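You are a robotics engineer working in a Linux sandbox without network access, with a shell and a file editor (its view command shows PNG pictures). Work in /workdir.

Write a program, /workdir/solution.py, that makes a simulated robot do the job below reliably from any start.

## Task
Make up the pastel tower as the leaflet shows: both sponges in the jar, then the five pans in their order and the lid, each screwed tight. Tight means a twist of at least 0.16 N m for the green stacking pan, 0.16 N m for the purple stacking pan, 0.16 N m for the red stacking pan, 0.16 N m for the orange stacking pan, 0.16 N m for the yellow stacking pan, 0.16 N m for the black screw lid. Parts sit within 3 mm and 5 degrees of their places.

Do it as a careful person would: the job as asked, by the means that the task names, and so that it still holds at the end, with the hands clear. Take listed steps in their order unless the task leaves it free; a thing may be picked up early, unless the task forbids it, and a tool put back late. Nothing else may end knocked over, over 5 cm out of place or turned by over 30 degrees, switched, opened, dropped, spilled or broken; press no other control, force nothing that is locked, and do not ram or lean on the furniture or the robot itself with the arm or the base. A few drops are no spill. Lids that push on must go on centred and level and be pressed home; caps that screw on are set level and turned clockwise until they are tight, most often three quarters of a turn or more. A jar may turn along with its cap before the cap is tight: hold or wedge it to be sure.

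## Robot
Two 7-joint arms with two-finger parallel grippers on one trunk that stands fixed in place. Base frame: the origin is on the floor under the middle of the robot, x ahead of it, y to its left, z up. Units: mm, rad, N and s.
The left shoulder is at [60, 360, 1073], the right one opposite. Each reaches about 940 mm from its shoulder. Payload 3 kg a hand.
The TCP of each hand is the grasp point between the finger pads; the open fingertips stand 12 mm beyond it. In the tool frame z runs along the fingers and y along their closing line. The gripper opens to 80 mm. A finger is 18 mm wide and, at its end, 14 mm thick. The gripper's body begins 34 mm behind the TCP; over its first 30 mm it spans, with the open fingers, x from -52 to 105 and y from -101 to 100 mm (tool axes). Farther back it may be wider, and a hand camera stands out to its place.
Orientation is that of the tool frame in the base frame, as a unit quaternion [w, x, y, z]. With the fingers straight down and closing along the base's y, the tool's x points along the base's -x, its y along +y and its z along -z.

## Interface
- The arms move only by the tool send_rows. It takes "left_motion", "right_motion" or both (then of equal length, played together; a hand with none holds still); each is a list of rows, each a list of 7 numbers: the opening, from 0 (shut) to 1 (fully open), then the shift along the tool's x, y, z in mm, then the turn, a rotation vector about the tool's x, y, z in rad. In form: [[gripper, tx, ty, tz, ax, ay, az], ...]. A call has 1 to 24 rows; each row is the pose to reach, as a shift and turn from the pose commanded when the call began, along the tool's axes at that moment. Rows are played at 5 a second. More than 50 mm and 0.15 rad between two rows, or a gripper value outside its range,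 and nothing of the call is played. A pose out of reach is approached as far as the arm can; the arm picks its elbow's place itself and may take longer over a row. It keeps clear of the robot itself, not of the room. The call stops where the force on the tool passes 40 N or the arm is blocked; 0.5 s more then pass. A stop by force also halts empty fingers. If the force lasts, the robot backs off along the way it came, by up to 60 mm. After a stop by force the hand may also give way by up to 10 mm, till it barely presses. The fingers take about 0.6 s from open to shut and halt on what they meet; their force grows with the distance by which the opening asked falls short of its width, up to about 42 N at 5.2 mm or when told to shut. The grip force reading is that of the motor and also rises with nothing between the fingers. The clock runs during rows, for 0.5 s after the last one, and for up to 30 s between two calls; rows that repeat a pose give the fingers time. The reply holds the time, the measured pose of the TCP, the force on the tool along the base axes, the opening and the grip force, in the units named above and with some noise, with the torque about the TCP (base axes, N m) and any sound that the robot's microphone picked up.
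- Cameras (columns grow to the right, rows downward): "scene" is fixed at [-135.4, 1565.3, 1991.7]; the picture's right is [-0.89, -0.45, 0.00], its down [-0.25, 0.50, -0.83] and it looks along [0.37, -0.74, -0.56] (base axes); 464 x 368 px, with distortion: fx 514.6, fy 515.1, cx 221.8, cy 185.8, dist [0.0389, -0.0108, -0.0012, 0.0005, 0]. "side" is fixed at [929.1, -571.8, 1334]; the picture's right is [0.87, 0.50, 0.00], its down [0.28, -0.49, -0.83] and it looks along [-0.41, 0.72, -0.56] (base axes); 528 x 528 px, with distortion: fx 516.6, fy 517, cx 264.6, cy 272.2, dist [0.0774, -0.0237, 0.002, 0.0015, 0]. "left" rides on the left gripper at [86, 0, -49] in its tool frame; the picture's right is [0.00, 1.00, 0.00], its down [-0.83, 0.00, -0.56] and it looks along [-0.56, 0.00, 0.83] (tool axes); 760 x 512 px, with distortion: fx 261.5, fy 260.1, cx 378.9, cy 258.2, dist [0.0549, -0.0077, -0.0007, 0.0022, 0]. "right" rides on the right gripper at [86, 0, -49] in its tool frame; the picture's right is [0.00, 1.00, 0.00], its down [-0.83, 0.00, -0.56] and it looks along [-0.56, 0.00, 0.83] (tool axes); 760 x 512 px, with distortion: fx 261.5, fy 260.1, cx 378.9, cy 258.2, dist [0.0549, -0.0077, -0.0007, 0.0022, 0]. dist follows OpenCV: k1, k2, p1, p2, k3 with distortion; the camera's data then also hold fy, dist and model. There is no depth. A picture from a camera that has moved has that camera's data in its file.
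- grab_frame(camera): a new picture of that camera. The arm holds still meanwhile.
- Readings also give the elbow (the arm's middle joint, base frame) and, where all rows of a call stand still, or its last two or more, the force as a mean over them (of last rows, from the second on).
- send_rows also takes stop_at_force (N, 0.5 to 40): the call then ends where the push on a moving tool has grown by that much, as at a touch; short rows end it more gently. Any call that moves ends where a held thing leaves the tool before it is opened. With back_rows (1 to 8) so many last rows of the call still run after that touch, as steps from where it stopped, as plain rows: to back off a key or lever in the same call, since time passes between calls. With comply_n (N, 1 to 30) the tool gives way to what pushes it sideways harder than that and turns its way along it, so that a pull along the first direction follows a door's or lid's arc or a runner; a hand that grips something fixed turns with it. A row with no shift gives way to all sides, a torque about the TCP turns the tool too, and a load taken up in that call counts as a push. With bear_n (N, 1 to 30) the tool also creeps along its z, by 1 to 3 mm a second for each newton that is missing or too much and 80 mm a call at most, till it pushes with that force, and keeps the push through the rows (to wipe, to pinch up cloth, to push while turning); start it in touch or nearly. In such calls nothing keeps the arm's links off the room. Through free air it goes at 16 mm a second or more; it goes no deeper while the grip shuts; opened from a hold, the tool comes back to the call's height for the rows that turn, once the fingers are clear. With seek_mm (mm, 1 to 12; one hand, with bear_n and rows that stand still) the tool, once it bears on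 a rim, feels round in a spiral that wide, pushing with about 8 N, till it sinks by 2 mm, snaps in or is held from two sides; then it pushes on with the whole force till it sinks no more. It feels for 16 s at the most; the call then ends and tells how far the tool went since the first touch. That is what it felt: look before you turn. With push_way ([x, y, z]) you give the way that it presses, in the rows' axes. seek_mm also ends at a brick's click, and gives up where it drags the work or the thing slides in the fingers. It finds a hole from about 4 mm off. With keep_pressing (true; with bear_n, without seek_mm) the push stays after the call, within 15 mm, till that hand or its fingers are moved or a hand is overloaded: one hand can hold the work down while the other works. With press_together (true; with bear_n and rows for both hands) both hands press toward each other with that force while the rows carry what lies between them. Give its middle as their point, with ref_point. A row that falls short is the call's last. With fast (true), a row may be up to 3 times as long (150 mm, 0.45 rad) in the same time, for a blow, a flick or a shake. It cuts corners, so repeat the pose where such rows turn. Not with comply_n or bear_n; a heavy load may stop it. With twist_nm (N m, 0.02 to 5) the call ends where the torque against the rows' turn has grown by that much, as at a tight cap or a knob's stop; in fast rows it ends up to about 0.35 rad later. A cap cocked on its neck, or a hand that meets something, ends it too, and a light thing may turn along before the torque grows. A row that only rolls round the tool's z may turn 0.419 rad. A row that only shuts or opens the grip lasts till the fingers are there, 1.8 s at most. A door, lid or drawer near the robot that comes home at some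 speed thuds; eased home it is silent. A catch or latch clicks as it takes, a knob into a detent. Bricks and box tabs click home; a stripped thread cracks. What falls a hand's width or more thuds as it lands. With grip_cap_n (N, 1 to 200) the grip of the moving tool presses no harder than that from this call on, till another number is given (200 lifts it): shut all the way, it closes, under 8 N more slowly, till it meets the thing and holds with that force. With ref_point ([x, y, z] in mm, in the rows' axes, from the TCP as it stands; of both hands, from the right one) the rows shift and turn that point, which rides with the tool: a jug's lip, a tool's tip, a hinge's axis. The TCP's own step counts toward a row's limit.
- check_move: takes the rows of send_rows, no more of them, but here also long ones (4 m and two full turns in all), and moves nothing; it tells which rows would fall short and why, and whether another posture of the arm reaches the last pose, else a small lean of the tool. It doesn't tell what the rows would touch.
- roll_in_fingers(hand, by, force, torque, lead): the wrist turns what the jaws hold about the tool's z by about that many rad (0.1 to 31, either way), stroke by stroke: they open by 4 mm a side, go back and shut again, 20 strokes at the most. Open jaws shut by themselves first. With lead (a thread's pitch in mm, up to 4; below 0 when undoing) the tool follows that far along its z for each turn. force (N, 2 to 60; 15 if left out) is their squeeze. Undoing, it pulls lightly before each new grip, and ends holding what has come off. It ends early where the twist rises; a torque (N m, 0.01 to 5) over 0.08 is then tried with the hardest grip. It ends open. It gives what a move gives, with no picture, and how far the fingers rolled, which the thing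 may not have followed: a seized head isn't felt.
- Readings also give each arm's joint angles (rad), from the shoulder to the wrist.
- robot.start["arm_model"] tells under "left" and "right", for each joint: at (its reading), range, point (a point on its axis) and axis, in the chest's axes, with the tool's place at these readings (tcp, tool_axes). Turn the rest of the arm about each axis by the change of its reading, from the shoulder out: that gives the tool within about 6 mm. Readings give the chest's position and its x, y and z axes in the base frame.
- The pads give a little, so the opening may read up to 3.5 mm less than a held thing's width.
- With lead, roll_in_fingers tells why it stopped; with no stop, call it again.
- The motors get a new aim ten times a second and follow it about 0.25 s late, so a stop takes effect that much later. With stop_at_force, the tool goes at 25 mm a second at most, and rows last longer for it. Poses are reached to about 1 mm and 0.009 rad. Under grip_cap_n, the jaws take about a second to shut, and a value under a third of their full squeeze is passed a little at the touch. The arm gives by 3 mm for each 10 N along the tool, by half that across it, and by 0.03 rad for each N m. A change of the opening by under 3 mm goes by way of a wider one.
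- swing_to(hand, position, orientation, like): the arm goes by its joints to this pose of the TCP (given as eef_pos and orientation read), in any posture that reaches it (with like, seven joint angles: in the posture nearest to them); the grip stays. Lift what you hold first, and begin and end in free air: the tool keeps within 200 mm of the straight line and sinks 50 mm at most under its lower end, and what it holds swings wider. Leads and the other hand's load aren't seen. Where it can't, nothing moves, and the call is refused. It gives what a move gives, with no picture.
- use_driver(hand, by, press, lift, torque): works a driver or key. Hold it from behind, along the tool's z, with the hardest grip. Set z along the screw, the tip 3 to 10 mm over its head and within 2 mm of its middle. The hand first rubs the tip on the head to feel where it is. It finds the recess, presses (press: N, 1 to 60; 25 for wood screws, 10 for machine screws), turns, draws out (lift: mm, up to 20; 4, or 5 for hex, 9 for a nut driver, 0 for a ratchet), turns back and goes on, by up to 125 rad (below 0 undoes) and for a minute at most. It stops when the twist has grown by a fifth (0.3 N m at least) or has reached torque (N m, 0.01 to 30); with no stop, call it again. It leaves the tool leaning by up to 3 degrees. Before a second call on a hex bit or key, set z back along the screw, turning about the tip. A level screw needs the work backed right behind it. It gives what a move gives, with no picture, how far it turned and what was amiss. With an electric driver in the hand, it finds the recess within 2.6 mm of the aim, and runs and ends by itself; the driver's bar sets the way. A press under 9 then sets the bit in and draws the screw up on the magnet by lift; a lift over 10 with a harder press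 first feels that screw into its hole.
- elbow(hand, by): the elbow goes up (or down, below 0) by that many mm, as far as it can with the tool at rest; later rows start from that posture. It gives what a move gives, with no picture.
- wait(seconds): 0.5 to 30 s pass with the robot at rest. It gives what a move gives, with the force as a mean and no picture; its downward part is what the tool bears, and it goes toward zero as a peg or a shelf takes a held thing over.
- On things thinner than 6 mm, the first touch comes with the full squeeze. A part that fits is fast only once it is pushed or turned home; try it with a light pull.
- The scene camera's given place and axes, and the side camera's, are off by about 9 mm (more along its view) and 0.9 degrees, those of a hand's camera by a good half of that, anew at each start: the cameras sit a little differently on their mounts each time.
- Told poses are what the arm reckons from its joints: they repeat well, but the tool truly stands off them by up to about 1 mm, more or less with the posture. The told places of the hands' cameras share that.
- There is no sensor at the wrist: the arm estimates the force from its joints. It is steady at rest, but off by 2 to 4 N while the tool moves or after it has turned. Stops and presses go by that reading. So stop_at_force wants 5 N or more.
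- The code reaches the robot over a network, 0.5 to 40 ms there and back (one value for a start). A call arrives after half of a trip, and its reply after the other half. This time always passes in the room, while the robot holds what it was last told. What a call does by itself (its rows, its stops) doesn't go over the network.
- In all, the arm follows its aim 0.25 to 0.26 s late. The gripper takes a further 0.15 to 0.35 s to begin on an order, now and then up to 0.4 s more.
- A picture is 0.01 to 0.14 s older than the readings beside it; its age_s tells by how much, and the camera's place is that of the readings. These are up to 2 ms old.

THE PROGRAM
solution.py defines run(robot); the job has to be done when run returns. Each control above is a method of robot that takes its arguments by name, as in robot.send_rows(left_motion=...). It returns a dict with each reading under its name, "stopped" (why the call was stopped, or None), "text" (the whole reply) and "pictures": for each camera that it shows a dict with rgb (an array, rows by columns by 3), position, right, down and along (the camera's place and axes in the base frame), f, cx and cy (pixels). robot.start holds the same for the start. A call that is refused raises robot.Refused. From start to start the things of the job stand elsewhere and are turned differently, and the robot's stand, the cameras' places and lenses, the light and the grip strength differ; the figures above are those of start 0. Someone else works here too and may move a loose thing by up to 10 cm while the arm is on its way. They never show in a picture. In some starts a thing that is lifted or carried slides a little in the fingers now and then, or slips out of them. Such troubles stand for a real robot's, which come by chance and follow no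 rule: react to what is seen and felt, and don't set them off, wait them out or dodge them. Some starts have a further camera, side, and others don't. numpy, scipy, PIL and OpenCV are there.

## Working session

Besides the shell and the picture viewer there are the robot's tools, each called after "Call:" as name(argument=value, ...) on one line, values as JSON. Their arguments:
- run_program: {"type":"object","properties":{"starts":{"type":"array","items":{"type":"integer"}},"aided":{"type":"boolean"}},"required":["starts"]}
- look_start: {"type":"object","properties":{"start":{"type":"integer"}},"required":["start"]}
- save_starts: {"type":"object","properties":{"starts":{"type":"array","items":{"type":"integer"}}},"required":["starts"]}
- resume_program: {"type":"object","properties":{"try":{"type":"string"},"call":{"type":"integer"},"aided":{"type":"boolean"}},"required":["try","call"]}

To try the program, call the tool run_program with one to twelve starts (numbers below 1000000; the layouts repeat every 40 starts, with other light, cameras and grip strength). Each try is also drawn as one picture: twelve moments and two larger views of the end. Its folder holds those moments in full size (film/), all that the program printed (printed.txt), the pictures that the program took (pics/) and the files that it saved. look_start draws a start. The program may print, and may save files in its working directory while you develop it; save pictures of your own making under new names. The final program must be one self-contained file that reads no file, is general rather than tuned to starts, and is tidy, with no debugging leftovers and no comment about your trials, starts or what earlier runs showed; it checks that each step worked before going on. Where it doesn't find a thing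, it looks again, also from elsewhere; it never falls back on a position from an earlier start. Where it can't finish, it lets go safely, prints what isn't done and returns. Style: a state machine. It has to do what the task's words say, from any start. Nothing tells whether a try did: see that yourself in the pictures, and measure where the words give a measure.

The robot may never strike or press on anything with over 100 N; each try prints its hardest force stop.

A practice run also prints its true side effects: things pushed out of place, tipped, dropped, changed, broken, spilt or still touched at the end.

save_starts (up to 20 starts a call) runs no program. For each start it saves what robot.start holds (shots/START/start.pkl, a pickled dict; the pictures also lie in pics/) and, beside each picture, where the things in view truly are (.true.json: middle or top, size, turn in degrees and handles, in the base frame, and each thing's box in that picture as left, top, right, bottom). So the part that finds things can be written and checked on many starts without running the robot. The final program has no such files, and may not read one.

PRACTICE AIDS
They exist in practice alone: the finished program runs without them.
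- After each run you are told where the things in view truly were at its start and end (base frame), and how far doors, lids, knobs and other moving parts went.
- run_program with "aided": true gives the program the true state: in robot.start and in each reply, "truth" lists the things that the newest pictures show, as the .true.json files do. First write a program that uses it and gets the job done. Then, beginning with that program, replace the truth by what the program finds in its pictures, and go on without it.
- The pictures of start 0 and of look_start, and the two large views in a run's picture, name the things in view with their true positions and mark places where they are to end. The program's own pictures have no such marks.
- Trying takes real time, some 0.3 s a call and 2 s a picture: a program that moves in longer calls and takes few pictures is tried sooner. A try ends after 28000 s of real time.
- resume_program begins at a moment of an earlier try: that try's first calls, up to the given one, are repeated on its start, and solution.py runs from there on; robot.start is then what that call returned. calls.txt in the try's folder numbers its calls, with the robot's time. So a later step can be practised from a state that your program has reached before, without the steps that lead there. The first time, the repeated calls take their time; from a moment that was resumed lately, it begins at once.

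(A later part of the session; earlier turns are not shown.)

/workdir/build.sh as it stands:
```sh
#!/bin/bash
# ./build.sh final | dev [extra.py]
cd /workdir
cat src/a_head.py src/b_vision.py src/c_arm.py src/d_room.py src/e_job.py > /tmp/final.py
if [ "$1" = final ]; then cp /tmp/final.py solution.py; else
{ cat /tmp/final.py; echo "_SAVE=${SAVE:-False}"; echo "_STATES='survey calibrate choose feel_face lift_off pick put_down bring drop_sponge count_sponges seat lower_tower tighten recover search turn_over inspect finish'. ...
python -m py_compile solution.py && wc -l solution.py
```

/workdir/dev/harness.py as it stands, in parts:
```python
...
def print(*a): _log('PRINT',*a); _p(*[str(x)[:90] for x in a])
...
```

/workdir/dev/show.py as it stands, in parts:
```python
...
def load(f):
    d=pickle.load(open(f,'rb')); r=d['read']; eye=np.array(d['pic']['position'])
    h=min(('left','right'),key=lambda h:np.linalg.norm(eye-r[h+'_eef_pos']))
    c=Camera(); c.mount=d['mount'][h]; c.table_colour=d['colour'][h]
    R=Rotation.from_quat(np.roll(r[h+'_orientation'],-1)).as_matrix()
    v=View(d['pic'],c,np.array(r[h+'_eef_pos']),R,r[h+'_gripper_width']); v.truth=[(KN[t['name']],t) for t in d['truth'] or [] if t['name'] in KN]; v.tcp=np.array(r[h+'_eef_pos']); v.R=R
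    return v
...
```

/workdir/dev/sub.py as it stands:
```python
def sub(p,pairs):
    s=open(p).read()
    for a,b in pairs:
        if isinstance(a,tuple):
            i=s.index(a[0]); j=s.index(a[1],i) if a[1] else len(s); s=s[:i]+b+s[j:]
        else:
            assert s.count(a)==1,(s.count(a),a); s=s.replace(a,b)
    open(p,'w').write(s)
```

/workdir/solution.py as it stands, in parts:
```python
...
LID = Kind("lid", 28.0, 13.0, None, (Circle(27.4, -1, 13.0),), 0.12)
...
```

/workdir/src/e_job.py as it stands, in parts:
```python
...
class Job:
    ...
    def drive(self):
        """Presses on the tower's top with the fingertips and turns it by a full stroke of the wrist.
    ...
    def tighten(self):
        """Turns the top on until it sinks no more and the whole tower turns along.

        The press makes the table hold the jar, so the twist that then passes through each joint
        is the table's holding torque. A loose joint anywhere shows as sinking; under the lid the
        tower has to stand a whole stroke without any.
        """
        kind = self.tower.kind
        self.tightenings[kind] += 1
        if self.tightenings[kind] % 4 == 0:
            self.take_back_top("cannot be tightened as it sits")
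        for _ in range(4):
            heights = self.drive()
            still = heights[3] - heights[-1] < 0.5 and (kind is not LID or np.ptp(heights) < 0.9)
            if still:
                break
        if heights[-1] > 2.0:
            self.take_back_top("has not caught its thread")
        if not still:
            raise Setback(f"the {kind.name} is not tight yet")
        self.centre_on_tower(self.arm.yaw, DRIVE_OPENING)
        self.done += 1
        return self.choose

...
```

```bash
cd /workdir; awk '/== seat done=2/{f=1} /== choose done=3/{if(f)exit} f' runs/025_start38/log.txt | cut -c1-150 | awk 'NR<=50 || NR>=92'
```

```text
== seat done=2 rt=343 
  121 r t198.8 n11 [ 641.  -128.7  786.8] y99 F[ 0.5 -0.6  2. ] Tz-0.01 w54.4 g38.7 q[ 0.1  0.7  0.3 -1.2] stopped in row 8 (right hand): touch 
  122 r t200.7 n7 [ 640.9 -128.7  786.7] y99 F[ 1.2 -0.7  5.2] Tz-0.03 w54.4 g38.9 q[ 0.1  0.7  0.3 -1.2]  
  123 r t202.7 n7 [ 640.8 -128.7  786.6] y99 F[ 0.6 -0.9  7.3] Tz-0.03 w54.4 g39.0 q[ 0.1  0.7  0.3 -1.2]  
  124 r t205.8 n12 [ 640.9 -128.9  786. ] y8 F[0.6 3.  3. ] Tz-0.03 w54.4 g39.1 q[ 0.4  0.7 -0.   0.2]  
  125 r t208.7 n12 [ 641.  -128.7  785.3] y-84 F[-0.5  3.5 -0.2] Tz0.29 w54.4 g39.1 q[ 0.7  0.7 -0.3  1.6]  
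  126 r t209.6 n2 [ 641.  -128.6  785.4] y-84 F[-1.1  3.3 -4.3] Tz0.27 w54.4 g38.9 q[ 0.7  0.7 -0.3  1.6]  
  127 r t210.8 n2 [ 641.  -128.6  785.4] y-85 F[-1.1  3.  -5.2] Tz0.26 w66.5 g0.0 q[ 0.7  0.7 -0.3  1.6]  
  128 r t211.7 n2 [ 640.6 -129.   830. ] y-85 F[ 0.2  2.7 -3.7] Tz0.26 w66.5 g0.1 q[ 0.7  0.6 -0.4  1.6]  
== tighten done=2 rt=369 
  129 r t212.8 n3 [ 640.  -128.4  930. ] y-85 F[-0.3  4.2 -5.9] Tz0.13 w66.5 g0.2 q[ 0.8  0.4 -0.5  1.7]  
  130 r t220.2 n0 [ 641.1 -128.7  929.7] y-146 F[ 0.7 -0.1  2.4] Tz0.07 w66.5 g0.0 q[ 0.2  0.4  0.1 -3.3]  
  131 r t221.6 n4 [ 641.1 -129.1  844.3] y-147 F[ 0.9 -0.4  0.6] Tz0.08 w32.5 g0.1 q[ 0.3  0.5  0.1 -3.3]  
  132 look jar [641.0, -129.0, 757.0] y58 t0 | spo [641.0, -127.0, 765.0] y-34 t0 | spo [640.0, -127.0, 751.0] y-31 t0 | gre [641.0, -129.0, 779.0] y-
     fit green pan 640.10 -129.08 788.0 swell 0.08 sup 1.00
  133 r t223.0 n4 [ 640.2 -129.   808.8] y-147 F[ 0.8 -0.2  1.9] Tz0.11 w32.5 g0.1 q[ 0.3  0.6  0.1 -3.3]  
  134 r t225.2 n10 [ 640.6 -129.1  802.6] y-147 F[-0.6  0.6  0.3] Tz-0.08 w32.5 g0.1 q[ 0.3  0.6  0.1 -3.3] stopped in row 8 (right hand): touch 
  135 r t227.1 n7 [ 640.7 -128.9  802.4] y-147 F[-2.3 -0.7 16.9] Tz-0.12 w32.5 g0.1 q[ 0.3  0.6  0.1 -3.3]  
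  136 r t229.0 n7 [ 640.8 -128.6  802.3] y-147 F[-1.8 -1.1 27.4] Tz-0.15 w32.5 g0.1 q[ 0.3  0.6  0.1 -3.3]  
  137 r t230.9 n7 [ 640.9 -128.6  802.3] y-147 F[-1.4  0.8 30.5] Tz-0.13 w32.5 g0.1 q[ 0.3  0.6  0.1 -3.3]  
  138 r t232.9 n7 [ 641.  -128.6  802.3] y-147 F[-1.1  0.8 30.4] Tz-0.14 w32.5 g0.1 q[ 0.3  0.6  0.1 -3.3]  
  139 r t234.8 n7 [ 641.1 -128.6  802.3] y-147 F[-1.8  0.5 32.3] Tz-0.12 w32.5 g0.1 q[ 0.3  0.6  0.1 -3.3]  
  140 r t236.7 n7 [ 641.5 -127.4  802. ] y164 F[-1.1 -1.5 31.3] Tz-0.15 w32.5 g0.1 q[ 0.4  0.6 -0.1 -2.5]  
  141 r t238.6 n7 [ 641.5 -127.3  801.6] y115 F[ 3.3  2.6 28.8] Tz-0.24 w32.5 g0.0 q[ 0.6  0.6 -0.2 -1.8]  
  142 r t240.6 n7 [ 641.2 -127.5  801.5] y115 F[ 2.1  1.6 31.6] Tz-0.16 w32.5 g0.0 q[ 0.6  0.6 -0.2 -1.8]  
  143 r t242.5 n7 [ 641.5 -128.   801. ] y66 F[ 1.5  2.6 29.4] Tz-0.02 w32.5 g0.1 q[ 0.8  0.7 -0.4 -1.1]  
  144 r t244.4 n7 [ 641.2 -128.1  801. ] y66 F[ 0.8  1.9 31.5] Tz0.03 w32.5 g0.0 q[ 0.8  0.7 -0.4 -1.1]  
  145 r t246.3 n7 [ 641.3 -128.6  800.3] y17 F[-1.1  0.1 30. ] Tz0.05 w32.5 g0.1 q[ 0.9  0.7 -0.6 -0.3]  
  146 r t248.3 n7 [ 641.3 -128.4  800.3] y17 F[-1.2  0.4 32. ] Tz0.08 w32.5 g0.0 q[ 0.9  0.7 -0.6 -0.3]  
  147 r t250.2 n7 [ 640.8 -130.3  800.1] y-32 F[ 0.4  1.1 30.6] Tz0.18 w32.5 g0.0 q[ 1.   0.8 -0.7  0.5]  
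  148 r t252.1 n7 [ 640.6 -130.2  799.9] y-81 F[-1.4 -1.1 29.8] Tz0.26 w32.5 g0.2 q[ 1.1  0.9 -0.8  1.3]  
  149 r t253.7 n5 [ 640.5 -128.   804.9] y-81 F[-0.2  2.1 -6.1] Tz0.09 w32.5 g0.1 q[ 1.1  0.9 -0.8  1.3]  
  150 r t254.4 n1 [ 640.3 -128.9  829.5] y-81 F[-0.5  2.7 -4.6] Tz0.09 w32.5 g0.1 q[ 1.2  0.8 -0.9  1.3]  
     heights [2.3, 2.0, 1.6, 1.0, 0.3, 0.1, -0.1]
  151 r t255.5 n3 [ 640.9 -129.   929.8] y-81 F[-0.7  1.4 -7.4] Tz0.31 w32.5 g0.1 q[ 1.3  0.7 -1.   1.4]  
  152 r t262.5 n0 [ 640.6 -129.1  930.1] y-146 F[0.9 0.8 0.4] Tz0.01 w32.5 g0.1 q[ 0.3  0.4  0.1 -3.3]  
  153 r t263.8 n4 [ 639.3 -129.5  844.2] y-146 F[ 0.9  0.1 -0.7] Tz-0.01 w32.5 g0.1 q[ 0.3  0.5  0.1 -3.3]  
  154 look jar [640.0, -129.0, 757.0] y-11 t0 | spo [642.0, -128.0, 765.0] y-103 t0 | spo [642.0, -128.0, 751.0] y-100 t0 | gre [640.0, -129.0, 778.0]
     fit green pan 640.40 -128.61 788.0 swell -0.22 sup 1.00
  155 r t265.3 n4 [ 640.7 -128.9  808.6] y-146 F[ 0.4  0.6 -0.8] Tz0.06 w32.5 g0.2 q[ 0.3  0.6  0.1 -3.3]  
  156 r t266.4 n3 [ 640.3 -128.1  808.5] y-146 F[ 0.5 -0.1 -0.3] Tz0.06 w32.5 g0.1 q[ 0.3  0.6  0.1 -3.3]  
  157 r t267.6 n3 [ 640.7 -128.8  809.9] y-146 F[ 0.3  0.5 -0.5] Tz0.09 w32.5 g0.0 q[ 0.3  0.6  0.1 -3.3]  
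  158 r t269.6 n10 [ 640.8 -128.6  801. ] y-146 F[-1.4 -1.3 -0.2] Tz-0.04 w32.5 g0.1 q[ 0.3  0.6  0.1 -3.3] stopped in row 8 (right hand): touch 
  159 r t271.6 n7 [ 641.  -128.5  800.8] y-146 F[-3.2 -2.6 16.1] Tz-0.06 w32.5 g0.0 q[ 0.3  0.6  0.1 -3.3]  
  160 r t273.5 n7 [ 641.2 -128.3  800.7] y-146 F[-3.3 -3.1 26.8] Tz-0.04 w32.5 g0.0 q[ 0.3  0.6  0.1 -3.3]  
  161 r t275.4 n7 [ 641.5 -128.5  800.8] y-146 F[-3.7 -1.6 28.7] Tz-0.02 w32.5 g0.1 q[ 0.3  0.6  0.1 -3.3]  
  162 r t277.3 n7 [ 641.6 -128.3  800.8] y-146 F[-1.8 -2.8 30.3] Tz-0.03 w32.5 g0.1 q[ 0.3  0.6  0.1 -3.3]  
  163 r t279.3 n7 [ 642.5 -128.5  800.9] y165 F[ 1.7 -2.9 30.3] Tz0.07 w32.5 g0.0 q[ 0.4  0.6 -0.1 -2.5]  
  164 r t281.2 n7 [ 642.3 -129.   800.5] y116 F[-0.6 -3.2 30. ] Tz0.0 w32.5 g0.0 q[ 0.6  0.7 -0.2 -1.8]  
  165 r t283.1 n7 [ 641.4 -129.4  800.4] y66 F[-0.1  0.2 28.3] Tz0.0 w32.5 g0.0 q[ 0.8  0.7 -0.4 -1.1]  
  203 r t355.1 n7 [ 643.  -130.4  800.8] y-147 F[-1.  -0.5 29.4] Tz0.0 w32.5 g0.1 q[ 0.3  0.6  0.1 -3.3]  
  204 r t357.0 n7 [ 643.2 -130.3  801. ] y-147 F[-1.5 -0.8 31.2] Tz0.0 w32.5 g0.0 q[ 0.3  0.6  0.1 -3.3]  
  205 r t358.9 n7 [ 643.8 -131.   800.6] y165 F[ 0.7 -3.1 29.8] Tz0.12 w32.5 g0.0 q[ 0.4  0.6 -0.1 -2.5]  
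  206 r t360.9 n7 [ 643.4 -131.1  800.5] y115 F[-0.6 -4.7 32.9] Tz0.2 w32.5 g0.1 q[ 0.6  0.7 -0.2 -1.8]  
  207 r t362.8 n7 [ 643.7 -131.4  800.3] y66 F[ 0.6 -2.2 32.5] Tz0.17 w32.5 g0.5 q[ 0.8  0.7 -0.4 -1.1]  
  208 r t364.7 n7 [ 643.6 -131.3  800.1] y17 F[ 0.6 -0.6 30.5] Tz0.09 w32.5 g0.2 q[ 0.9  0.7 -0.6 -0.3]  
  209 r t366.6 n7 [ 643.6 -131.2  800.1] y17 F[ 1.1 -0.5 30. ] Tz0.0 w32.5 g0.0 q[ 0.9  0.7 -0.6 -0.3]  
  210 r t368.6 n7 [ 643.5 -132.   799.8] y-32 F[ 1.4  1.7 31. ] Tz0.33 w32.5 g0.4 q[ 1.   0.8 -0.7  0.5]  
  211 r t370.5 n7 [ 643.1 -132.1  799.7] y-81 F[-0.3  1.8 30.7] Tz0.22 w32.5 g0.3 q[ 1.1  0.9 -0.8  1.3]  
  212 r t372.0 n5 [ 642.1 -130.7  802.3] y-81 F[ 0.3  2.5 -6. ] Tz0.22 w32.5 g0.1 q[ 1.1  0.9 -0.8  1.3]  
  213 r t372.8 n1 [ 641.9 -131.1  828. ] y-81 F[-0.2  1.5 -7.5] Tz0.15 w32.5 g0.1 q[ 1.2  0.8 -0.9  1.3]  
     heights [1.0, 0.6, 0.5, 0.3, 0.1, -0.2, -0.3]
!! SETBACK the green pan is not tight yet
PRINT Setback in tighten: the green pan is not tight yet
== recover done=2 rt=564 
  214 r t375.1 n9 [ 642.7 -131.3  837.8] y-81 F[ 0.1  1.4 -6.8] Tz0.12 w32.5 g0.0 q[ 1.2  0.8 -0.9  1.3]  
== search done=2 rt=566 
  215 r t376.2 n3 [ 642.7 -131.7  930.4] y-82 F[-0.2  2.4 -6.4] Tz0.18 w32.5 g0.2 q[ 1.3  0.7 -1.   1.4]  
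  216 r t378.6 n0 [ 519.6 -239.8 1089.8] y-0 F[-0.1  0.5 -3.6] Tz0.18 w32.5 g0.0 q[ 0.4 -0.  -0.2  0.2]  
  217 r t379.9 n4 [ 520.1 -240.  1090.3] y-0 F[-0.9  1.1 -3.9] Tz0.22 w0.0 g26.6 q[ 0.4 -0.  -0.2  0.2]  
  218 look 
  219 r t381.8 n7 [ 640.2 -199.8 1089.5] y-28 F[ 0.   1.6 -6.4] Tz0.1 w79.6 g0.0 q[ 0.3  0.4 -0.2  0.6]  
  220 look 
  221 r t384.6 n11 [ 540.4  -19.5 1060.2] y29 F[ 1.3  2.3 -3.5] Tz0.31 w79.6 g0.0 q[0.6 0.3 0.  0.1]  
  222 look 
  223 r t387.2 n10 [ 499.1 -330.1 1040.7] y12 F[-1.   1.4 -4. ] Tz0.19 w79.6 g0.0 q[ 0.3 -0.1 -0.2 -0.1]  
  224 look 
  225 r t388.9 n0 [ 400.1 -449.9 1030.5] y-0 F[ 1.4  1.6 -2.6] Tz0.05 w79.6 g0.2 q[-0.3 -0.6 -0.  -0.3]  
  226 l t391.6 n0 [ 519.9  240.6 1090.2] y0 F[ 0.7 -1.5 -0.3] Tz-0.22 w80.0 g0.0 q[ 0.2 -0.  -0.   0.2]  
  227 l t393.7 n4 [ 520.5  239.4 1089.4] y0 F[ 0.7 -1.4  0.2] Tz-0.15 w0.0 g30.0 q[ 0.2 -0.  -0.   0.2]  
  228 look 
  229 l t395.6 n7 [ 639.3  200.  1090.4] y29 F[ 1.7 -2.   0.9] Tz-0.16 w79.6 g0.1 q[ 0.2  0.4 -0.1  0.6]  
  230 look 
  231 l t398.4 n11 [ 539.7   19.5 1059.9] y-29 F[ 0.7  0.  -0.9] Tz-0.07 w79.6 g0.1 q[0.5 0.3 0.1 0.1]  
  232 look pur [562.0, 49.0, 750.0] y19 t0
  233 l t401.0 n10 [ 499.   330.1 1040.8] y-11 F[ 0.6  0.2 -0.9] Tz0.19 w79.6 g0.1 q[ 0.2 -0.1 -0.1 -0.1]  
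  234 look 
== calibrate done=2 rt=605 
== choose done=2 rt=605 
== tighten done=2 rt=605 
  235 l t411.1 n0 [ 641.9 -131.4  930. ] y63 F[ 0.5 -2.4  2.6] Tz0.28 w79.6 g0.0 q[ 1.1  0.9 -0.6  1.6]  
  236 l t412.9 n4 [ 641.6 -131.3  844.3] y63 F[ 2.2 -2.5  1.4] Tz0.07 w31.8 g0.2 q[ 1.1  1.  -0.6  1.6]  
  237 look jar [643.0, -132.0, 757.0] y-176 t0 | spo [641.0, -133.0, 765.0] y93 t0 | spo [641.0, -133.0, 751.0] y95 t0 | gre [643.0, -132.0, 778.0] y-
     fit green pan 642.63 -131.54 788.0 swell 0.17 sup 1.00
  238 l t414.4 n4 [ 643.  -132.1  809. ] y63 F[ 1.1 -3.3  1.7] Tz0.24 w31.8 g0.1 q[ 1.   1.1 -0.6  1.6]  
  239 l t415.5 n3 [ 642.8 -131.1  809. ] y63 F[ 2.  -3.   1.6] Tz0.25 w31.8 g0.1 q[ 1.   1.1 -0.6  1.6]  
  240 l t416.7 n3 [ 642.8 -131.1  808.9] y63 F[ 1.7 -3.   1.7] Tz0.18 w31.8 g0.1 q[ 1.   1.1 -0.6  1.6]  
  241 l t419.1 n10 [ 642.5 -131.8  799.9] y63 F[-0.1  0.8  1.3] Tz0.1 w31.8 g0.0 q[ 1.   1.1 -0.5  1.6] stopped in row 10 (left hand): touch 
  242 l t421.1 n7 [ 642.3 -131.8  799.7] y63 F[ 0.4  1.  15.1] Tz0.27 w31.9 g0.0 q[ 1.   1.1 -0.5  1.6]  
  243 l t423.0 n7 [ 642.2 -131.9  799.6] y63 F[ 0.9  1.1 24.1] Tz0.08 w31.9 g0.9 q[ 1.   1.1 -0.5  1.6]  
  244 l t424.9 n7 [ 642.3 -132.   799.6] y63 F[ 0.6  0.9 29.9] Tz-0.02 w31.9 g0.9 q[ 1.   1.1 -0.5  1.6]  
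  245 l t426.9 n7 [ 642.4 -132.   799.6] y63 F[ 0.9  0.6 29.9] Tz0.0 w31.9 g0.3 q[ 1.   1.1 -0.5  1.6]  
  246 l t428.8 n7 [ 642.5 -132.1  799.6] y63 F[ 0.4  0.7 31.8] Tz0.08 w31.9 g0.2 q[ 1.   1.1 -0.5  1.6]  
  247 l t430.7 n7 [ 642.  -133.8  799.7] y14 F[-3.8  0.2 31.4] Tz-0.08 w31.9 g0.2 q[ 1.   1.1 -0.4  0.8]  
  248 l t432.6 n7 [ 641.9 -134.2  799.7] y-36 F[-3.8 -0.3 26.8] Tz-0.27 w31.9 g0.2 q[ 0.9  1.1 -0.3 -0. ]  
  249 l t434.6 n7 [ 642.  -133.9  799.7] y-85 F[-4.   1.3 25.7] Tz-0.52 w31.9 g0.5 q[ 0.8  1.  -0.1 -0.8]  
  250 l t436.5 n7 [ 641.  -134.2  799.6] y-134 F[-3.8  0.8 26.3] Tz-0.48 w31.9 g0.1 q[ 0.7  1.   0.  -1.6]  
  251 l t438.4 n7 [ 641.8 -133.1  799.5] y177 F[-4.3  2.2 25.7] Tz-0.41 w31.9 g0.4 q[ 0.6  1.   0.2 -2.4]  
  252 l t440.3 n7 [ 642.  -133.4  799.5] y128 F[-2.4  3.2 26.9] Tz-0.27 w31.9 g0.5 q[ 0.5  1.1  0.3 -3.2]  
  253 l t441.9 n5 [ 642.6 -132.6  801.8] y128 F[-2.   4.5 -4.8] Tz-0.85 w31.8 g0.1 q[ 0.5  1.1  0.3 -3.2]  
  254 l t442.6 n1 [ 643.  -131.9  826.8] y128 F[-2.   3.1 -4.6] Tz-0.58 w31.8 g0.0 q[ 0.5  1.   0.3 -3.2]  
     heights [-0.4, -0.3, -0.3, -0.3, -0.4, -0.5, -0.5]
  255 l t443.7 n3 [ 642.4 -131.4  843.8] y128 F[-1.4  4.5 -4.8] Tz-0.42 w31.8 g0.1 q[ 0.5  1.   0.3 -3.2]  
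  256 look jar [641.0, -132.0, 757.0] y-110 t0 | spo [641.0, -134.0, 765.0] y158 t0 | spo [642.0, -134.0, 751.0] y161 t0 | gre [641.0, -132.0, 778.0] 
     fit green pan 641.53 -132.19 788.0 swell 0.17 sup 1.00
```

```bash
cd /workdir; grep -nE "heights|==|SETBACK" runs/025_start32/log.txt | cut -c1-140 | tail -32; python - <<'E'
import pickle,glob,numpy as np
for f in sorted(glob.glob('runs/025_start32/0*.pkl'))[-34:]:
    t=pickle.load(open(f,'rb'))['truth'] or []
    T={x['name']:x for x in t}
    o,y,l=[T.get(n) for n in ('orange stacking pan','yellow stacking pan','black screw lid')]
    print(f[-22:], *[(x['centre'],round(x['yaw']),x['tilt']) if x else None for x in (o,y,l)])
E
```

```text
363:== bring done=5 rt=754 
371:== seat done=5 rt=763 
381:== tighten done=5 rt=789 
406:     heights [1.0, 0.4, 0.3, -0.3, -0.4, -0.5, -0.6]
410:== choose done=6 rt=841 
411:== pick done=6 rt=841 left yellow pan [724.8 240.2] yaw1 tilt0.0 room49.0
424:== bring done=6 rt=856 
426:!! SETBACK stopped in row 14 (left hand): the held thing left the tool; the commanded pose is now the measured one
428:== recover done=6 rt=859 
430:== search done=6 rt=861 
451:== calibrate done=6 rt=895 
452:== choose done=6 rt=895 
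453:== feel_face done=6 rt=895 
462:== choose done=6 rt=913 
463:== pick done=6 rt=913 left yellow pan [711.6 158.5] yaw37 tilt0.0 room21.0
472:== bring done=6 rt=921 
480:== seat done=6 rt=931 
483:== bring done=6 rt=935 
487:== lower_tower done=6 rt=939 
491:== tighten done=6 rt=948 
513:     heights [2.1, 1.9, 1.8, 1.3, 0.7, 0.5, -0.1]
535:     heights [0.0, -0.4, -0.4, -0.4, -0.3, -0.3, -0.3]
539:== choose done=7 rt=1051 
540:== pick done=7 rt=1051 right lid [715.8 -81.4] yaw106 tilt0.0 room28.2
554:== bring done=7 rt=1066 
562:== seat done=7 rt=1076 
573:== tighten done=7 rt=1104 
596:     heights [1.6, 1.3, 1.0, 0.7, 0.8, 0.8, 0.6]
619:     heights [0.4, 0.5, 0.5, 0.6, 0.6, 0.6, 0.6]
623:== choose done=8 rt=1196 
624:== finish done=8 rt=1196 
625:== recover done=8 rt=1196 
tart32/0256_search.pkl ([601.0, 1.0, 750.0], 111, 0) ([726.0, 240.0, 750.0], 164, 0) ([718.0, -82.0, 746.0], 14, 0)
tart32/0258_search.pkl ([601.0, 1.0, 750.0], 111, 0) ([726.0, 240.0, 750.0], 164, 0) ([718.0, -82.0, 746.0], 14, 0)
tart32/0262_search.pkl ([601.0, 1.0, 750.0], 111, 0) ([726.0, 240.0, 750.0], 164, 0) ([718.0, -82.0, 746.0], 14, 0)
tart32/0264_search.pkl ([601.0, 1.0, 750.0], 111, 0) ([726.0, 240.0, 750.0], 164, 0) ([718.0, -82.0, 746.0], 14, 0)
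tart32/0266_search.pkl ([601.0, 1.0, 750.0], 111, 0) ([726.0, 240.0, 750.0], 164, 0) ([718.0, -82.0, 746.0], 14, 0)
tart32/0268_search.pkl ([601.0, 1.0, 750.0], 111, 0) ([726.0, 240.0, 750.0], 164, 0) ([718.0, -82.0, 746.0], 14, 0)
_start32/0276_pick.pkl ([601.0, 0.0, 750.0], 111, 0) ([726.0, 240.0, 750.0], 164, 0) ([718.0, -82.0, 746.0], 14, 0)
_start32/0282_pick.pkl ([601.0, 0.0, 750.0], 111, 0) ([726.0, 240.0, 750.0], 164, 0) ([718.0, -82.0, 746.0], 14, 0)
start32/0284_bring.pkl ([696.0, 48.0, 878.0], 111, 0) ([726.0, 240.0, 750.0], 164, 0) ([718.0, -82.0, 746.0], 14, 0)
art32/0300_tighten.pkl ([697.0, 47.0, 821.0], -114, 0) ([726.0, 240.0, 750.0], 164, 0) ([718.0, -82.0, 746.0], 14, 0)
art32/0321_tighten.pkl ([698.0, 47.0, 820.0], -49, 0) ([726.0, 240.0, 750.0], 164, 0) ([718.0, -82.0, 746.0], 14, 0)
_start32/0325_pick.pkl ([698.0, 47.0, 820.0], -49, 0) ([726.0, 240.0, 750.0], 164, 0) ([718.0, -82.0, 746.0], 14, 0)
_start32/0331_pick.pkl ([698.0, 47.0, 820.0], -49, 0) ([726.0, 241.0, 750.0], 164, 0) ([718.0, -82.0, 746.0], 14, 0)
tart32/0337_search.pkl ([698.0, 47.0, 820.0], -49, 0) ([713.0, 157.0, 750.0], 157, 0) ([718.0, -82.0, 746.0], 14, 0)
tart32/0339_search.pkl ([698.0, 47.0, 820.0], -49, 0) ([713.0, 157.0, 750.0], 157, 0) ([718.0, -82.0, 746.0], 14, 0)
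tart32/0341_search.pkl ([698.0, 47.0, 820.0], -49, 0) ([713.0, 157.0, 750.0], 157, 0) ([718.0, -82.0, 746.0], 14, 0)
tart32/0343_search.pkl ([698.0, 47.0, 820.0], -49, 0) ([713.0, 157.0, 750.0], 157, 0) ([718.0, -82.0, 746.0], 14, 0)
tart32/0347_search.pkl ([698.0, 47.0, 820.0], -49, 0) ([713.0, 157.0, 750.0], 157, 0) ([718.0, -82.0, 746.0], 14, 0)
tart32/0349_search.pkl ([698.0, 47.0, 820.0], -49, 0) ([713.0, 157.0, 750.0], 157, 0) ([718.0, -82.0, 746.0], 14, 0)
tart32/0351_search.pkl ([698.0, 47.0, 820.0], -49, 0) ([713.0, 157.0, 750.0], 157, 0) ([718.0, -82.0, 746.0], 14, 0)
tart32/0353_search.pkl ([698.0, 47.0, 820.0], -49, 0) ([713.0, 157.0, 750.0], 157, 0) ([718.0, -82.0, 746.0], 14, 0)
_start32/0363_pick.pkl ([698.0, 47.0, 820.0], -49, 0) ([713.0, 157.0, 750.0], 157, 0) ([718.0, -82.0, 746.0], 14, 0)
_start32/0367_pick.pkl ([698.0, 47.0, 820.0], -49, 0) ([713.0, 157.0, 750.0], 157, 0) ([718.0, -82.0, 746.0], 14, 0)
start32/0369_bring.pkl ([698.0, 47.0, 820.0], -49, 0) ([697.0, 47.0, 891.0], 157, 0) ([718.0, -82.0, 746.0], 14, 0)
start32/0376_bring.pkl ([698.0, 47.0, 873.0], -49, 0) ([698.0, 47.0, 890.0], 164, 0) ([718.0, -82.0, 746.0], 14, 0)
art32/0381_tighten.pkl ([699.0, 47.0, 820.0], -49, 0) ([699.0, 47.0, 837.0], 164, 0) ([718.0, -82.0, 746.0], 14, 0)
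art32/0403_tighten.pkl ([700.0, 48.0, 820.0], -51, 0) ([700.0, 48.0, 835.0], -131, 0) ([718.0, -82.0, 746.0], 14, 0)
art32/0421_tighten.pkl ([701.0, 47.0, 820.0], 75, 0) ([701.0, 47.0, 834.0], -66, 0) ([718.0, -82.0, 746.0], 14, 0)
_start32/0426_pick.pkl ([701.0, 47.0, 820.0], 75, 0) ([701.0, 47.0, 834.0], -66, 0) ([718.0, -82.0, 746.0], 14, 0)
_start32/0432_pick.pkl ([701.0, 47.0, 820.0], 75, 0) ([701.0, 47.0, 834.0], -66, 0) ([717.0, -82.0, 747.0], 14, 0)
start32/0434_bring.pkl ([701.0, 47.0, 820.0], 75, 0) ([701.0, 47.0, 834.0], -66, 0) ([701.0, 47.0, 902.0], 18, 0)
art32/0451_tighten.pkl ([700.0, 47.0, 820.0], 74, 0) ([700.0, 47.0, 834.0], -68, 0) ([700.0, 47.0, 847.0], -165, 0)
art32/0472_tighten.pkl ([700.0, 46.0, 820.0], -53, 0) ([700.0, 46.0, 834.0], 166, 0) ([700.0, 46.0, 845.0], -100, 0)
art32/0491_tighten.pkl ([699.0, 46.0, 820.0], 15, 0) ([699.0, 46.0, 834.0], -127, 0) ([699.0, 46.0, 845.0], -35, 0)
```

```bash
cd /workdir; sed -n 453,495p runs/025_start32/log.txt | cut -c1-230; grep -l "lower_tower" runs/02[0-5]*/log.txt; grep -c "== seat" runs/025*/log.txt
```

```text
== feel_face done=6 rt=895 
  354 r t608.9 n0 [ 399.5 -450.5 1029.7] y-0 F[3.6 2.2 3.6] Tz0.29 w80.0 g0.1 q[-0.3 -0.6 -0.  -0.3]  
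  355 l t611.4 n0 [711.8 158.6 929.5] y37 F[ 1.3 -0.6  0.3] Tz-0.17 w80.0 g0.0 q[ 0.3  0.6 -0.   0.9]  
  356 l t613.0 n5 [711.5 158.7 817.2] y37 F[ 2.1 -1.5  0.6] Tz-0.24 w0.0 g28.8 q[ 0.3  0.7 -0.   0.9]  
  357 l t614.3 n4 [711.1 158.  787.5] y37 F[ 2.6 -1.   0.8] Tz-0.19 w0.0 g28.2 q[ 0.3  0.8 -0.   0.9]  
  358 l t615.5 n3 [711.9 158.7 787.5] y37 F[ 2.6 -0.8 -0.2] Tz-0.25 w0.0 g28.6 q[ 0.3  0.8 -0.   0.9]  
  359 l t616.6 n3 [711.7 158.9 788.3] y37 F[ 3.5 -1.1  0.2] Tz-0.19 w0.0 g28.5 q[ 0.3  0.8 -0.   0.9]  
  360 l t619.4 n20 [712.2 158.8 771.7] y37 F[-1.1 -1.4  1. ] Tz-0.06 w0.0 g28.9 q[ 0.3  0.8 -0.   0.9] stopped in row 11 (left hand): touch 
  361 l t620.4 n2 [711.4 158.5 816. ] y37 F[-0.6  0.5 -0.7] Tz-0.05 w0.0 g28.7 q[ 0.3  0.7 -0.   0.9]  
== choose done=6 rt=913 
== pick done=6 rt=913 left yellow pan [711.6 158.5] yaw37 tilt0.0 room21.0
  362 l t621.6 n3 [712.2 158.7 804.1] y37 F[-0.4  0.2  0.6] Tz0.06 w79.8 g0.0 q[ 0.3  0.8 -0.   0.9]  
  363 look yel [713.0, 157.0, 750.0] y157 t0
     fit yellow pan 712.74 156.94 759.7 swell 0.09 sup 1.00
  364 l t623.1 n4 [712.8 156.7 779. ] y38 F[-0.6 -0.1  1.5] Tz0.02 w69.8 g0.0 q[ 0.3  0.8 -0.   0.9]  
  365 l t625.4 n9 [712.9 156.7 755.7] y38 F[-1.5 -1.   0.2] Tz-0.01 w69.8 g0.1 q[ 0.3  0.9 -0.   0.9]  
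  366 l t627.2 n2 [712.7 156.9 755.7] y37 F[-0.2 -1.6  0.8] Tz0.03 w54.8 g37.5 q[ 0.3  0.9 -0.   0.9]  
  367 look yel [713.0, 157.0, 750.0] y157 t0
     fit yellow pan 712.70 157.27 759.7 swell -0.17 sup 1.00
== bring done=6 rt=921 
  368 l t630.7 n14 [696.   46.1 896.5] y37 F[ 0.4 -1.3 -0.5] Tz-0.03 w54.8 g36.4 q[ 0.5  0.7 -0.   1.1]  
  369 look jar [698.0, 47.0, 757.0] y167 t0 | spo [698.0, 47.0, 751.0] y-133 t0 | spo [699.0, 46.0, 765.0] y-178 t0 | gre [698.0, 47.0, 778.0] y-81 t0 | pur [698.0, 47.0, 792.0] y-91 t0 | red [698.0, 47.0, 806.0] y-106 t0 | ora [6
     fit orange pan 697.75 46.49 830.0 swell 0.22 sup 0.81
     fit yellow pan 696.04 46.59 900.5 swell -0.30 sup 0.96
  370 l t632.4 n5 [697.7  47.2 850.5] y37 F[-0.2 -1.4 -1.2] Tz-0.06 w53.9 g33.6 q[ 0.5  0.8 -0.   1.1]  
  371 l t633.5 n3 [698.5  46.1 849.5] y38 F[-0.5 -1.1 -1.3] Tz-0.03 w53.9 g34.2 q[ 0.5  0.8 -0.   1.1]  
  372 l t634.7 n3 [697.7  46.9 849.4] y37 F[ 0.2 -0.5 -1.9] Tz-0.11 w53.9 g33.7 q[ 0.5  0.8 -0.   1.1]  
== seat done=6 rt=931 
  373 l t636.2 n10 [697.6  46.5 845.3] y37 F[0.3 0.3 2.6] Tz0.07 w53.9 g33.5 q[ 0.5  0.8 -0.   1.1] stopped in row 5 (left hand): touch 
  374 l t636.9 n1 [697.8  46.2 859.2] y37 F[ 0.7  1.  -1.7] Tz0.0 w53.9 g33.8 q[ 0.5  0.7 -0.   1.1]  
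== bring done=6 rt=935 
  375 l t638.9 n7 [697.4  46.3 898.6] y37 F[ 0.5  0.4 -1.7] Tz0.05 w53.9 g34.1 q[ 0.5  0.7 -0.   1.1]  
  376 look jar [698.0, 46.0, 810.0] y167 t0 | spo [698.0, 47.0, 804.0] y-133 t0 | spo [699.0, 45.0, 818.0] y-178 t0 | gre [698.0, 46.0, 831.0] y-81 t0 | pur [698.0, 46.0, 845.0] y-91 t0 | red [698.0, 47.0, 859.0] y-106 t0 | ora [6
     fit orange pan 705.59 48.60 830.0 swell 0.15 sup 0.00
== lower_tower done=6 rt=939 
  377 l t643.3 n20 [697.5  46.4 845.6] y37 F[-0.2 -0.4 -1.4] Tz0.08 w53.9 g33.7 q[ 0.5  0.8 -0.   1.1] stopped in row 18 (left hand): touch 
  378 l t644.6 n2 [697.4  46.3 845.6] y37 F[ 0.6 -1.   0.7] Tz0.02 w65.8 g0.0 q[ 0.5  0.8 -0.   1.1]  
  379 l t645.6 n2 [697.5  46.7 889.4] y37 F[-0.8 -2.1  2.9] Tz0.04 w65.8 g0.1 q[ 0.5  0.7 -0.   1.1]  
== tighten done=6 rt=948 
  380 l t647.7 n8 [697.7  46.7 901.5] y77 F[ 2.5 -1.5  2.6] Tz-0.4 w31.9 g0.0 q[ 0.6  0.7 -0.1  1.7]  
  381 look jar [699.0, 47.0, 757.0] y167 t0 | spo [699.0, 47.0, 751.0] y-133 t0 | spo [699.0, 46.0, 765.0] y-178 t0 | gre [699.0, 47.0, 778.0] y-81 t0 | pur [699.0, 47.0, 792.0] y-91 t0 | red [699.0, 47.0, 806.0] y-106 t0 | ora [6
     fit yellow pan 698.76 49.36 844.0 swell 0.74 sup 1.00
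  382 l t649.2 n4 [699.3  49.5 864.8] y77 F[ 1.9 -1.2  1.9] Tz-0.29 w31.9 g0.1 q[ 0.6  0.7 -0.1  1.7]  
runs/022_start19/log.txt
runs/022_start21/log.txt
runs/023_start24/log.txt
runs/023_start28/log.txt
runs/023_start30/log.txt
runs/023_start31/log.txt
runs/025_start32/log.txt
runs/025_start16/log.txt:6
runs/025_start2/log.txt:6
runs/025_start32/log.txt:6
runs/025_start33/log.txt:6
runs/025_start34/log.txt:6
runs/025_start35/log.txt:7
runs/025_start36/log.txt:6
runs/025_start37/log.txt:7
runs/025_start38/log.txt:6
runs/025_start39/log.txt:6
```

```bash
cd /workdir; cp -r src src_v3; python - <<'E'
import sys; sys.path.insert(0,'dev')
from sub import sub
sub('src/e_job.py',[('''        is the table's holding torque. A loose joint anywhere shows as sinking; under the lid the
        tower has to stand a whole stroke without any.
''','''        is the table's holding torque. A loose joint anywhere shows as sinking; under the lid the
        tower has to stand a whole stroke without any. As the arm's reckoning of its height can
        drift with the posture, a stroke that ends as high as the one before also counts as still.
'''),('''        for _ in range(4):
            heights = self.drive()
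            still = heights[3] - heights[-1] < 0.5 and (kind is not LID or np.ptp(heights) < 0.9)
            if still:
''','''        heights = [np.inf]
        for _ in range(4):
            before, heights = heights[-1], self.drive()
            level = heights[3] - heights[-1] < 0.5 and (kind is not LID or np.ptp(heights) < 0.9)
            still = level or abs(before - heights[-1]) < 0.6
            if still:
''')])
E
diff -r src src_v3; ./build.sh final; awk 'length>110' solution.py | wc -l
python - <<'E'
from PIL import Image
import glob
ds=sorted(glob.glob('runs/024_start*'))+sorted(glob.glob('runs/025_start*'))[:8]
W=Image.new('RGB',(1600,1000))
for i,d in enumerate(ds[:20]):
    fs=sorted(f for f in glob.glob(d+'/pics/*_left.png') if '/000_' not in f)
    m=Image.open(fs[2]); W.paste(m.crop((100,230,660,512)).resize((400,200),Image.LANCZOS),((i%4)*400,(i//4)*200))
W.save('/tmp/leaf.png')
E
```

```text
diff -r src/e_job.py src_v3/e_job.py
618,619c618
<         tower has to stand a whole stroke without any. As the arm's reckoning of its height can
<         drift with the posture, a stroke that ends as high as the one before also counts as still.
---
>         tower has to stand a whole stroke without any.
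625d623
<         heights = [np.inf]
627,629c625,626
<             before, heights = heights[-1], self.drive()
<             level = heights[3] - heights[-1] < 0.5 and (kind is not LID or np.ptp(heights) < 0.9)
<             still = level or abs(before - heights[-1]) < 0.6
---
>             heights = self.drive()
>             still = heights[3] - heights[-1] < 0.5 and (kind is not LID or np.ptp(heights) < 0.9)
1407 solution.py
0
```

View /tmp/leaf.png

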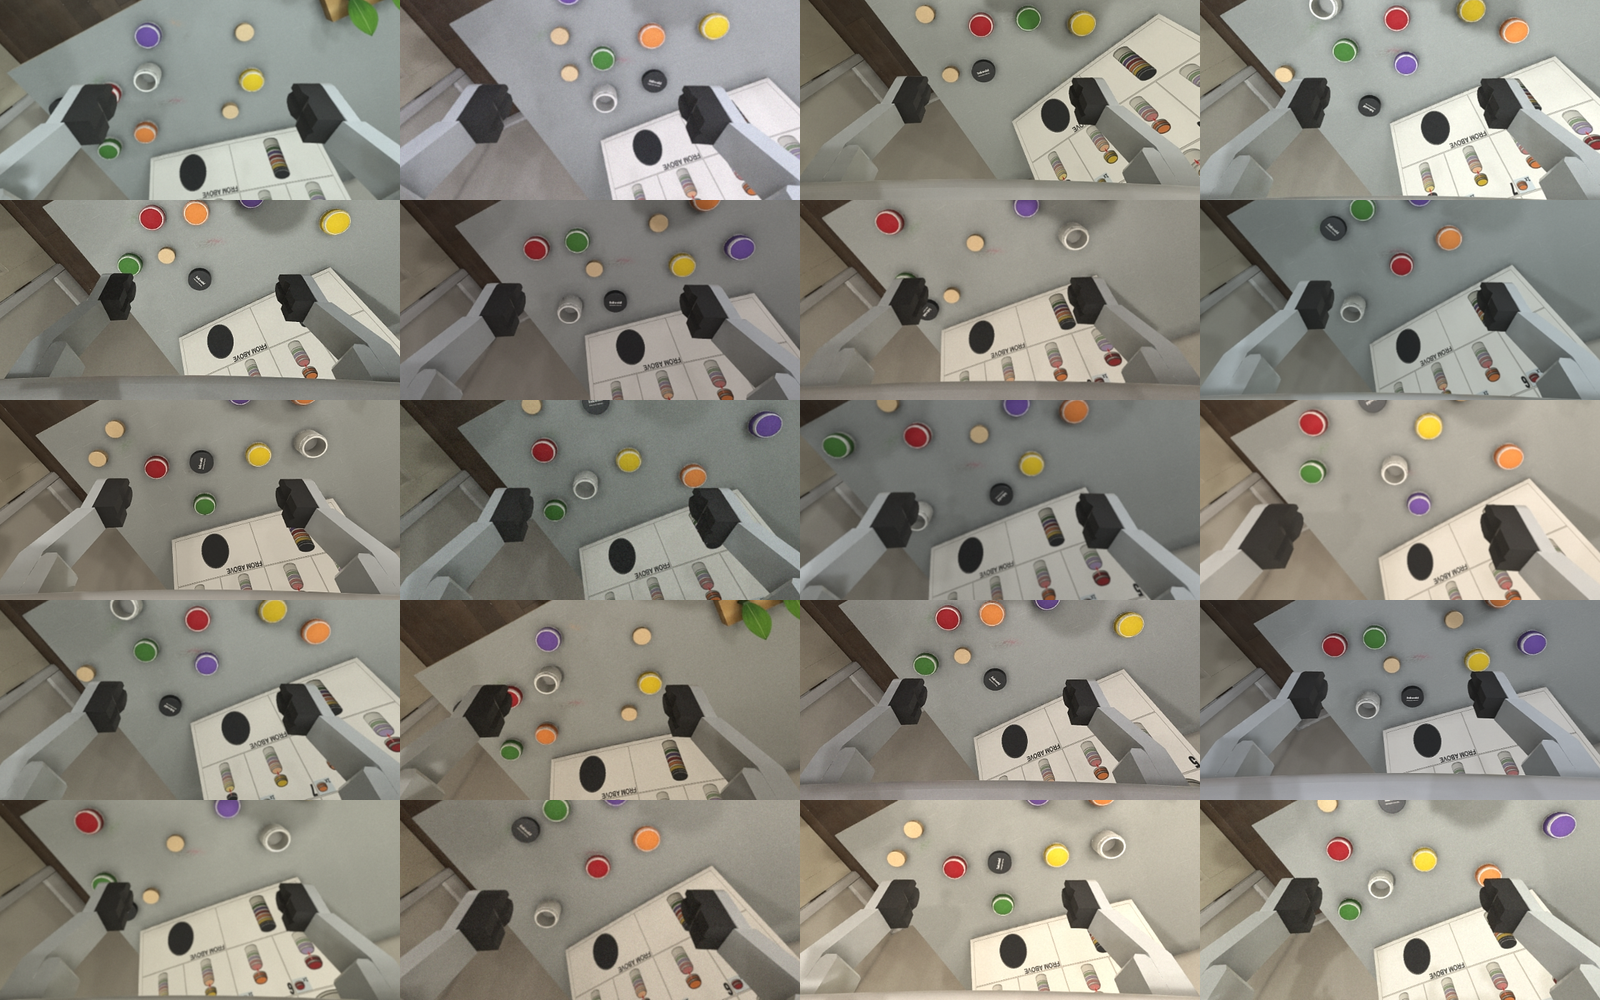

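```bash
cd /workdir; rm -f runs/02[0-3]_*/0*.pkl; df -h /workdir | tail -1; SAVE=True ./build.sh dev
```

```text
/dev/vda        252G  7.0G   75G   9% /
1473 solution.py
```

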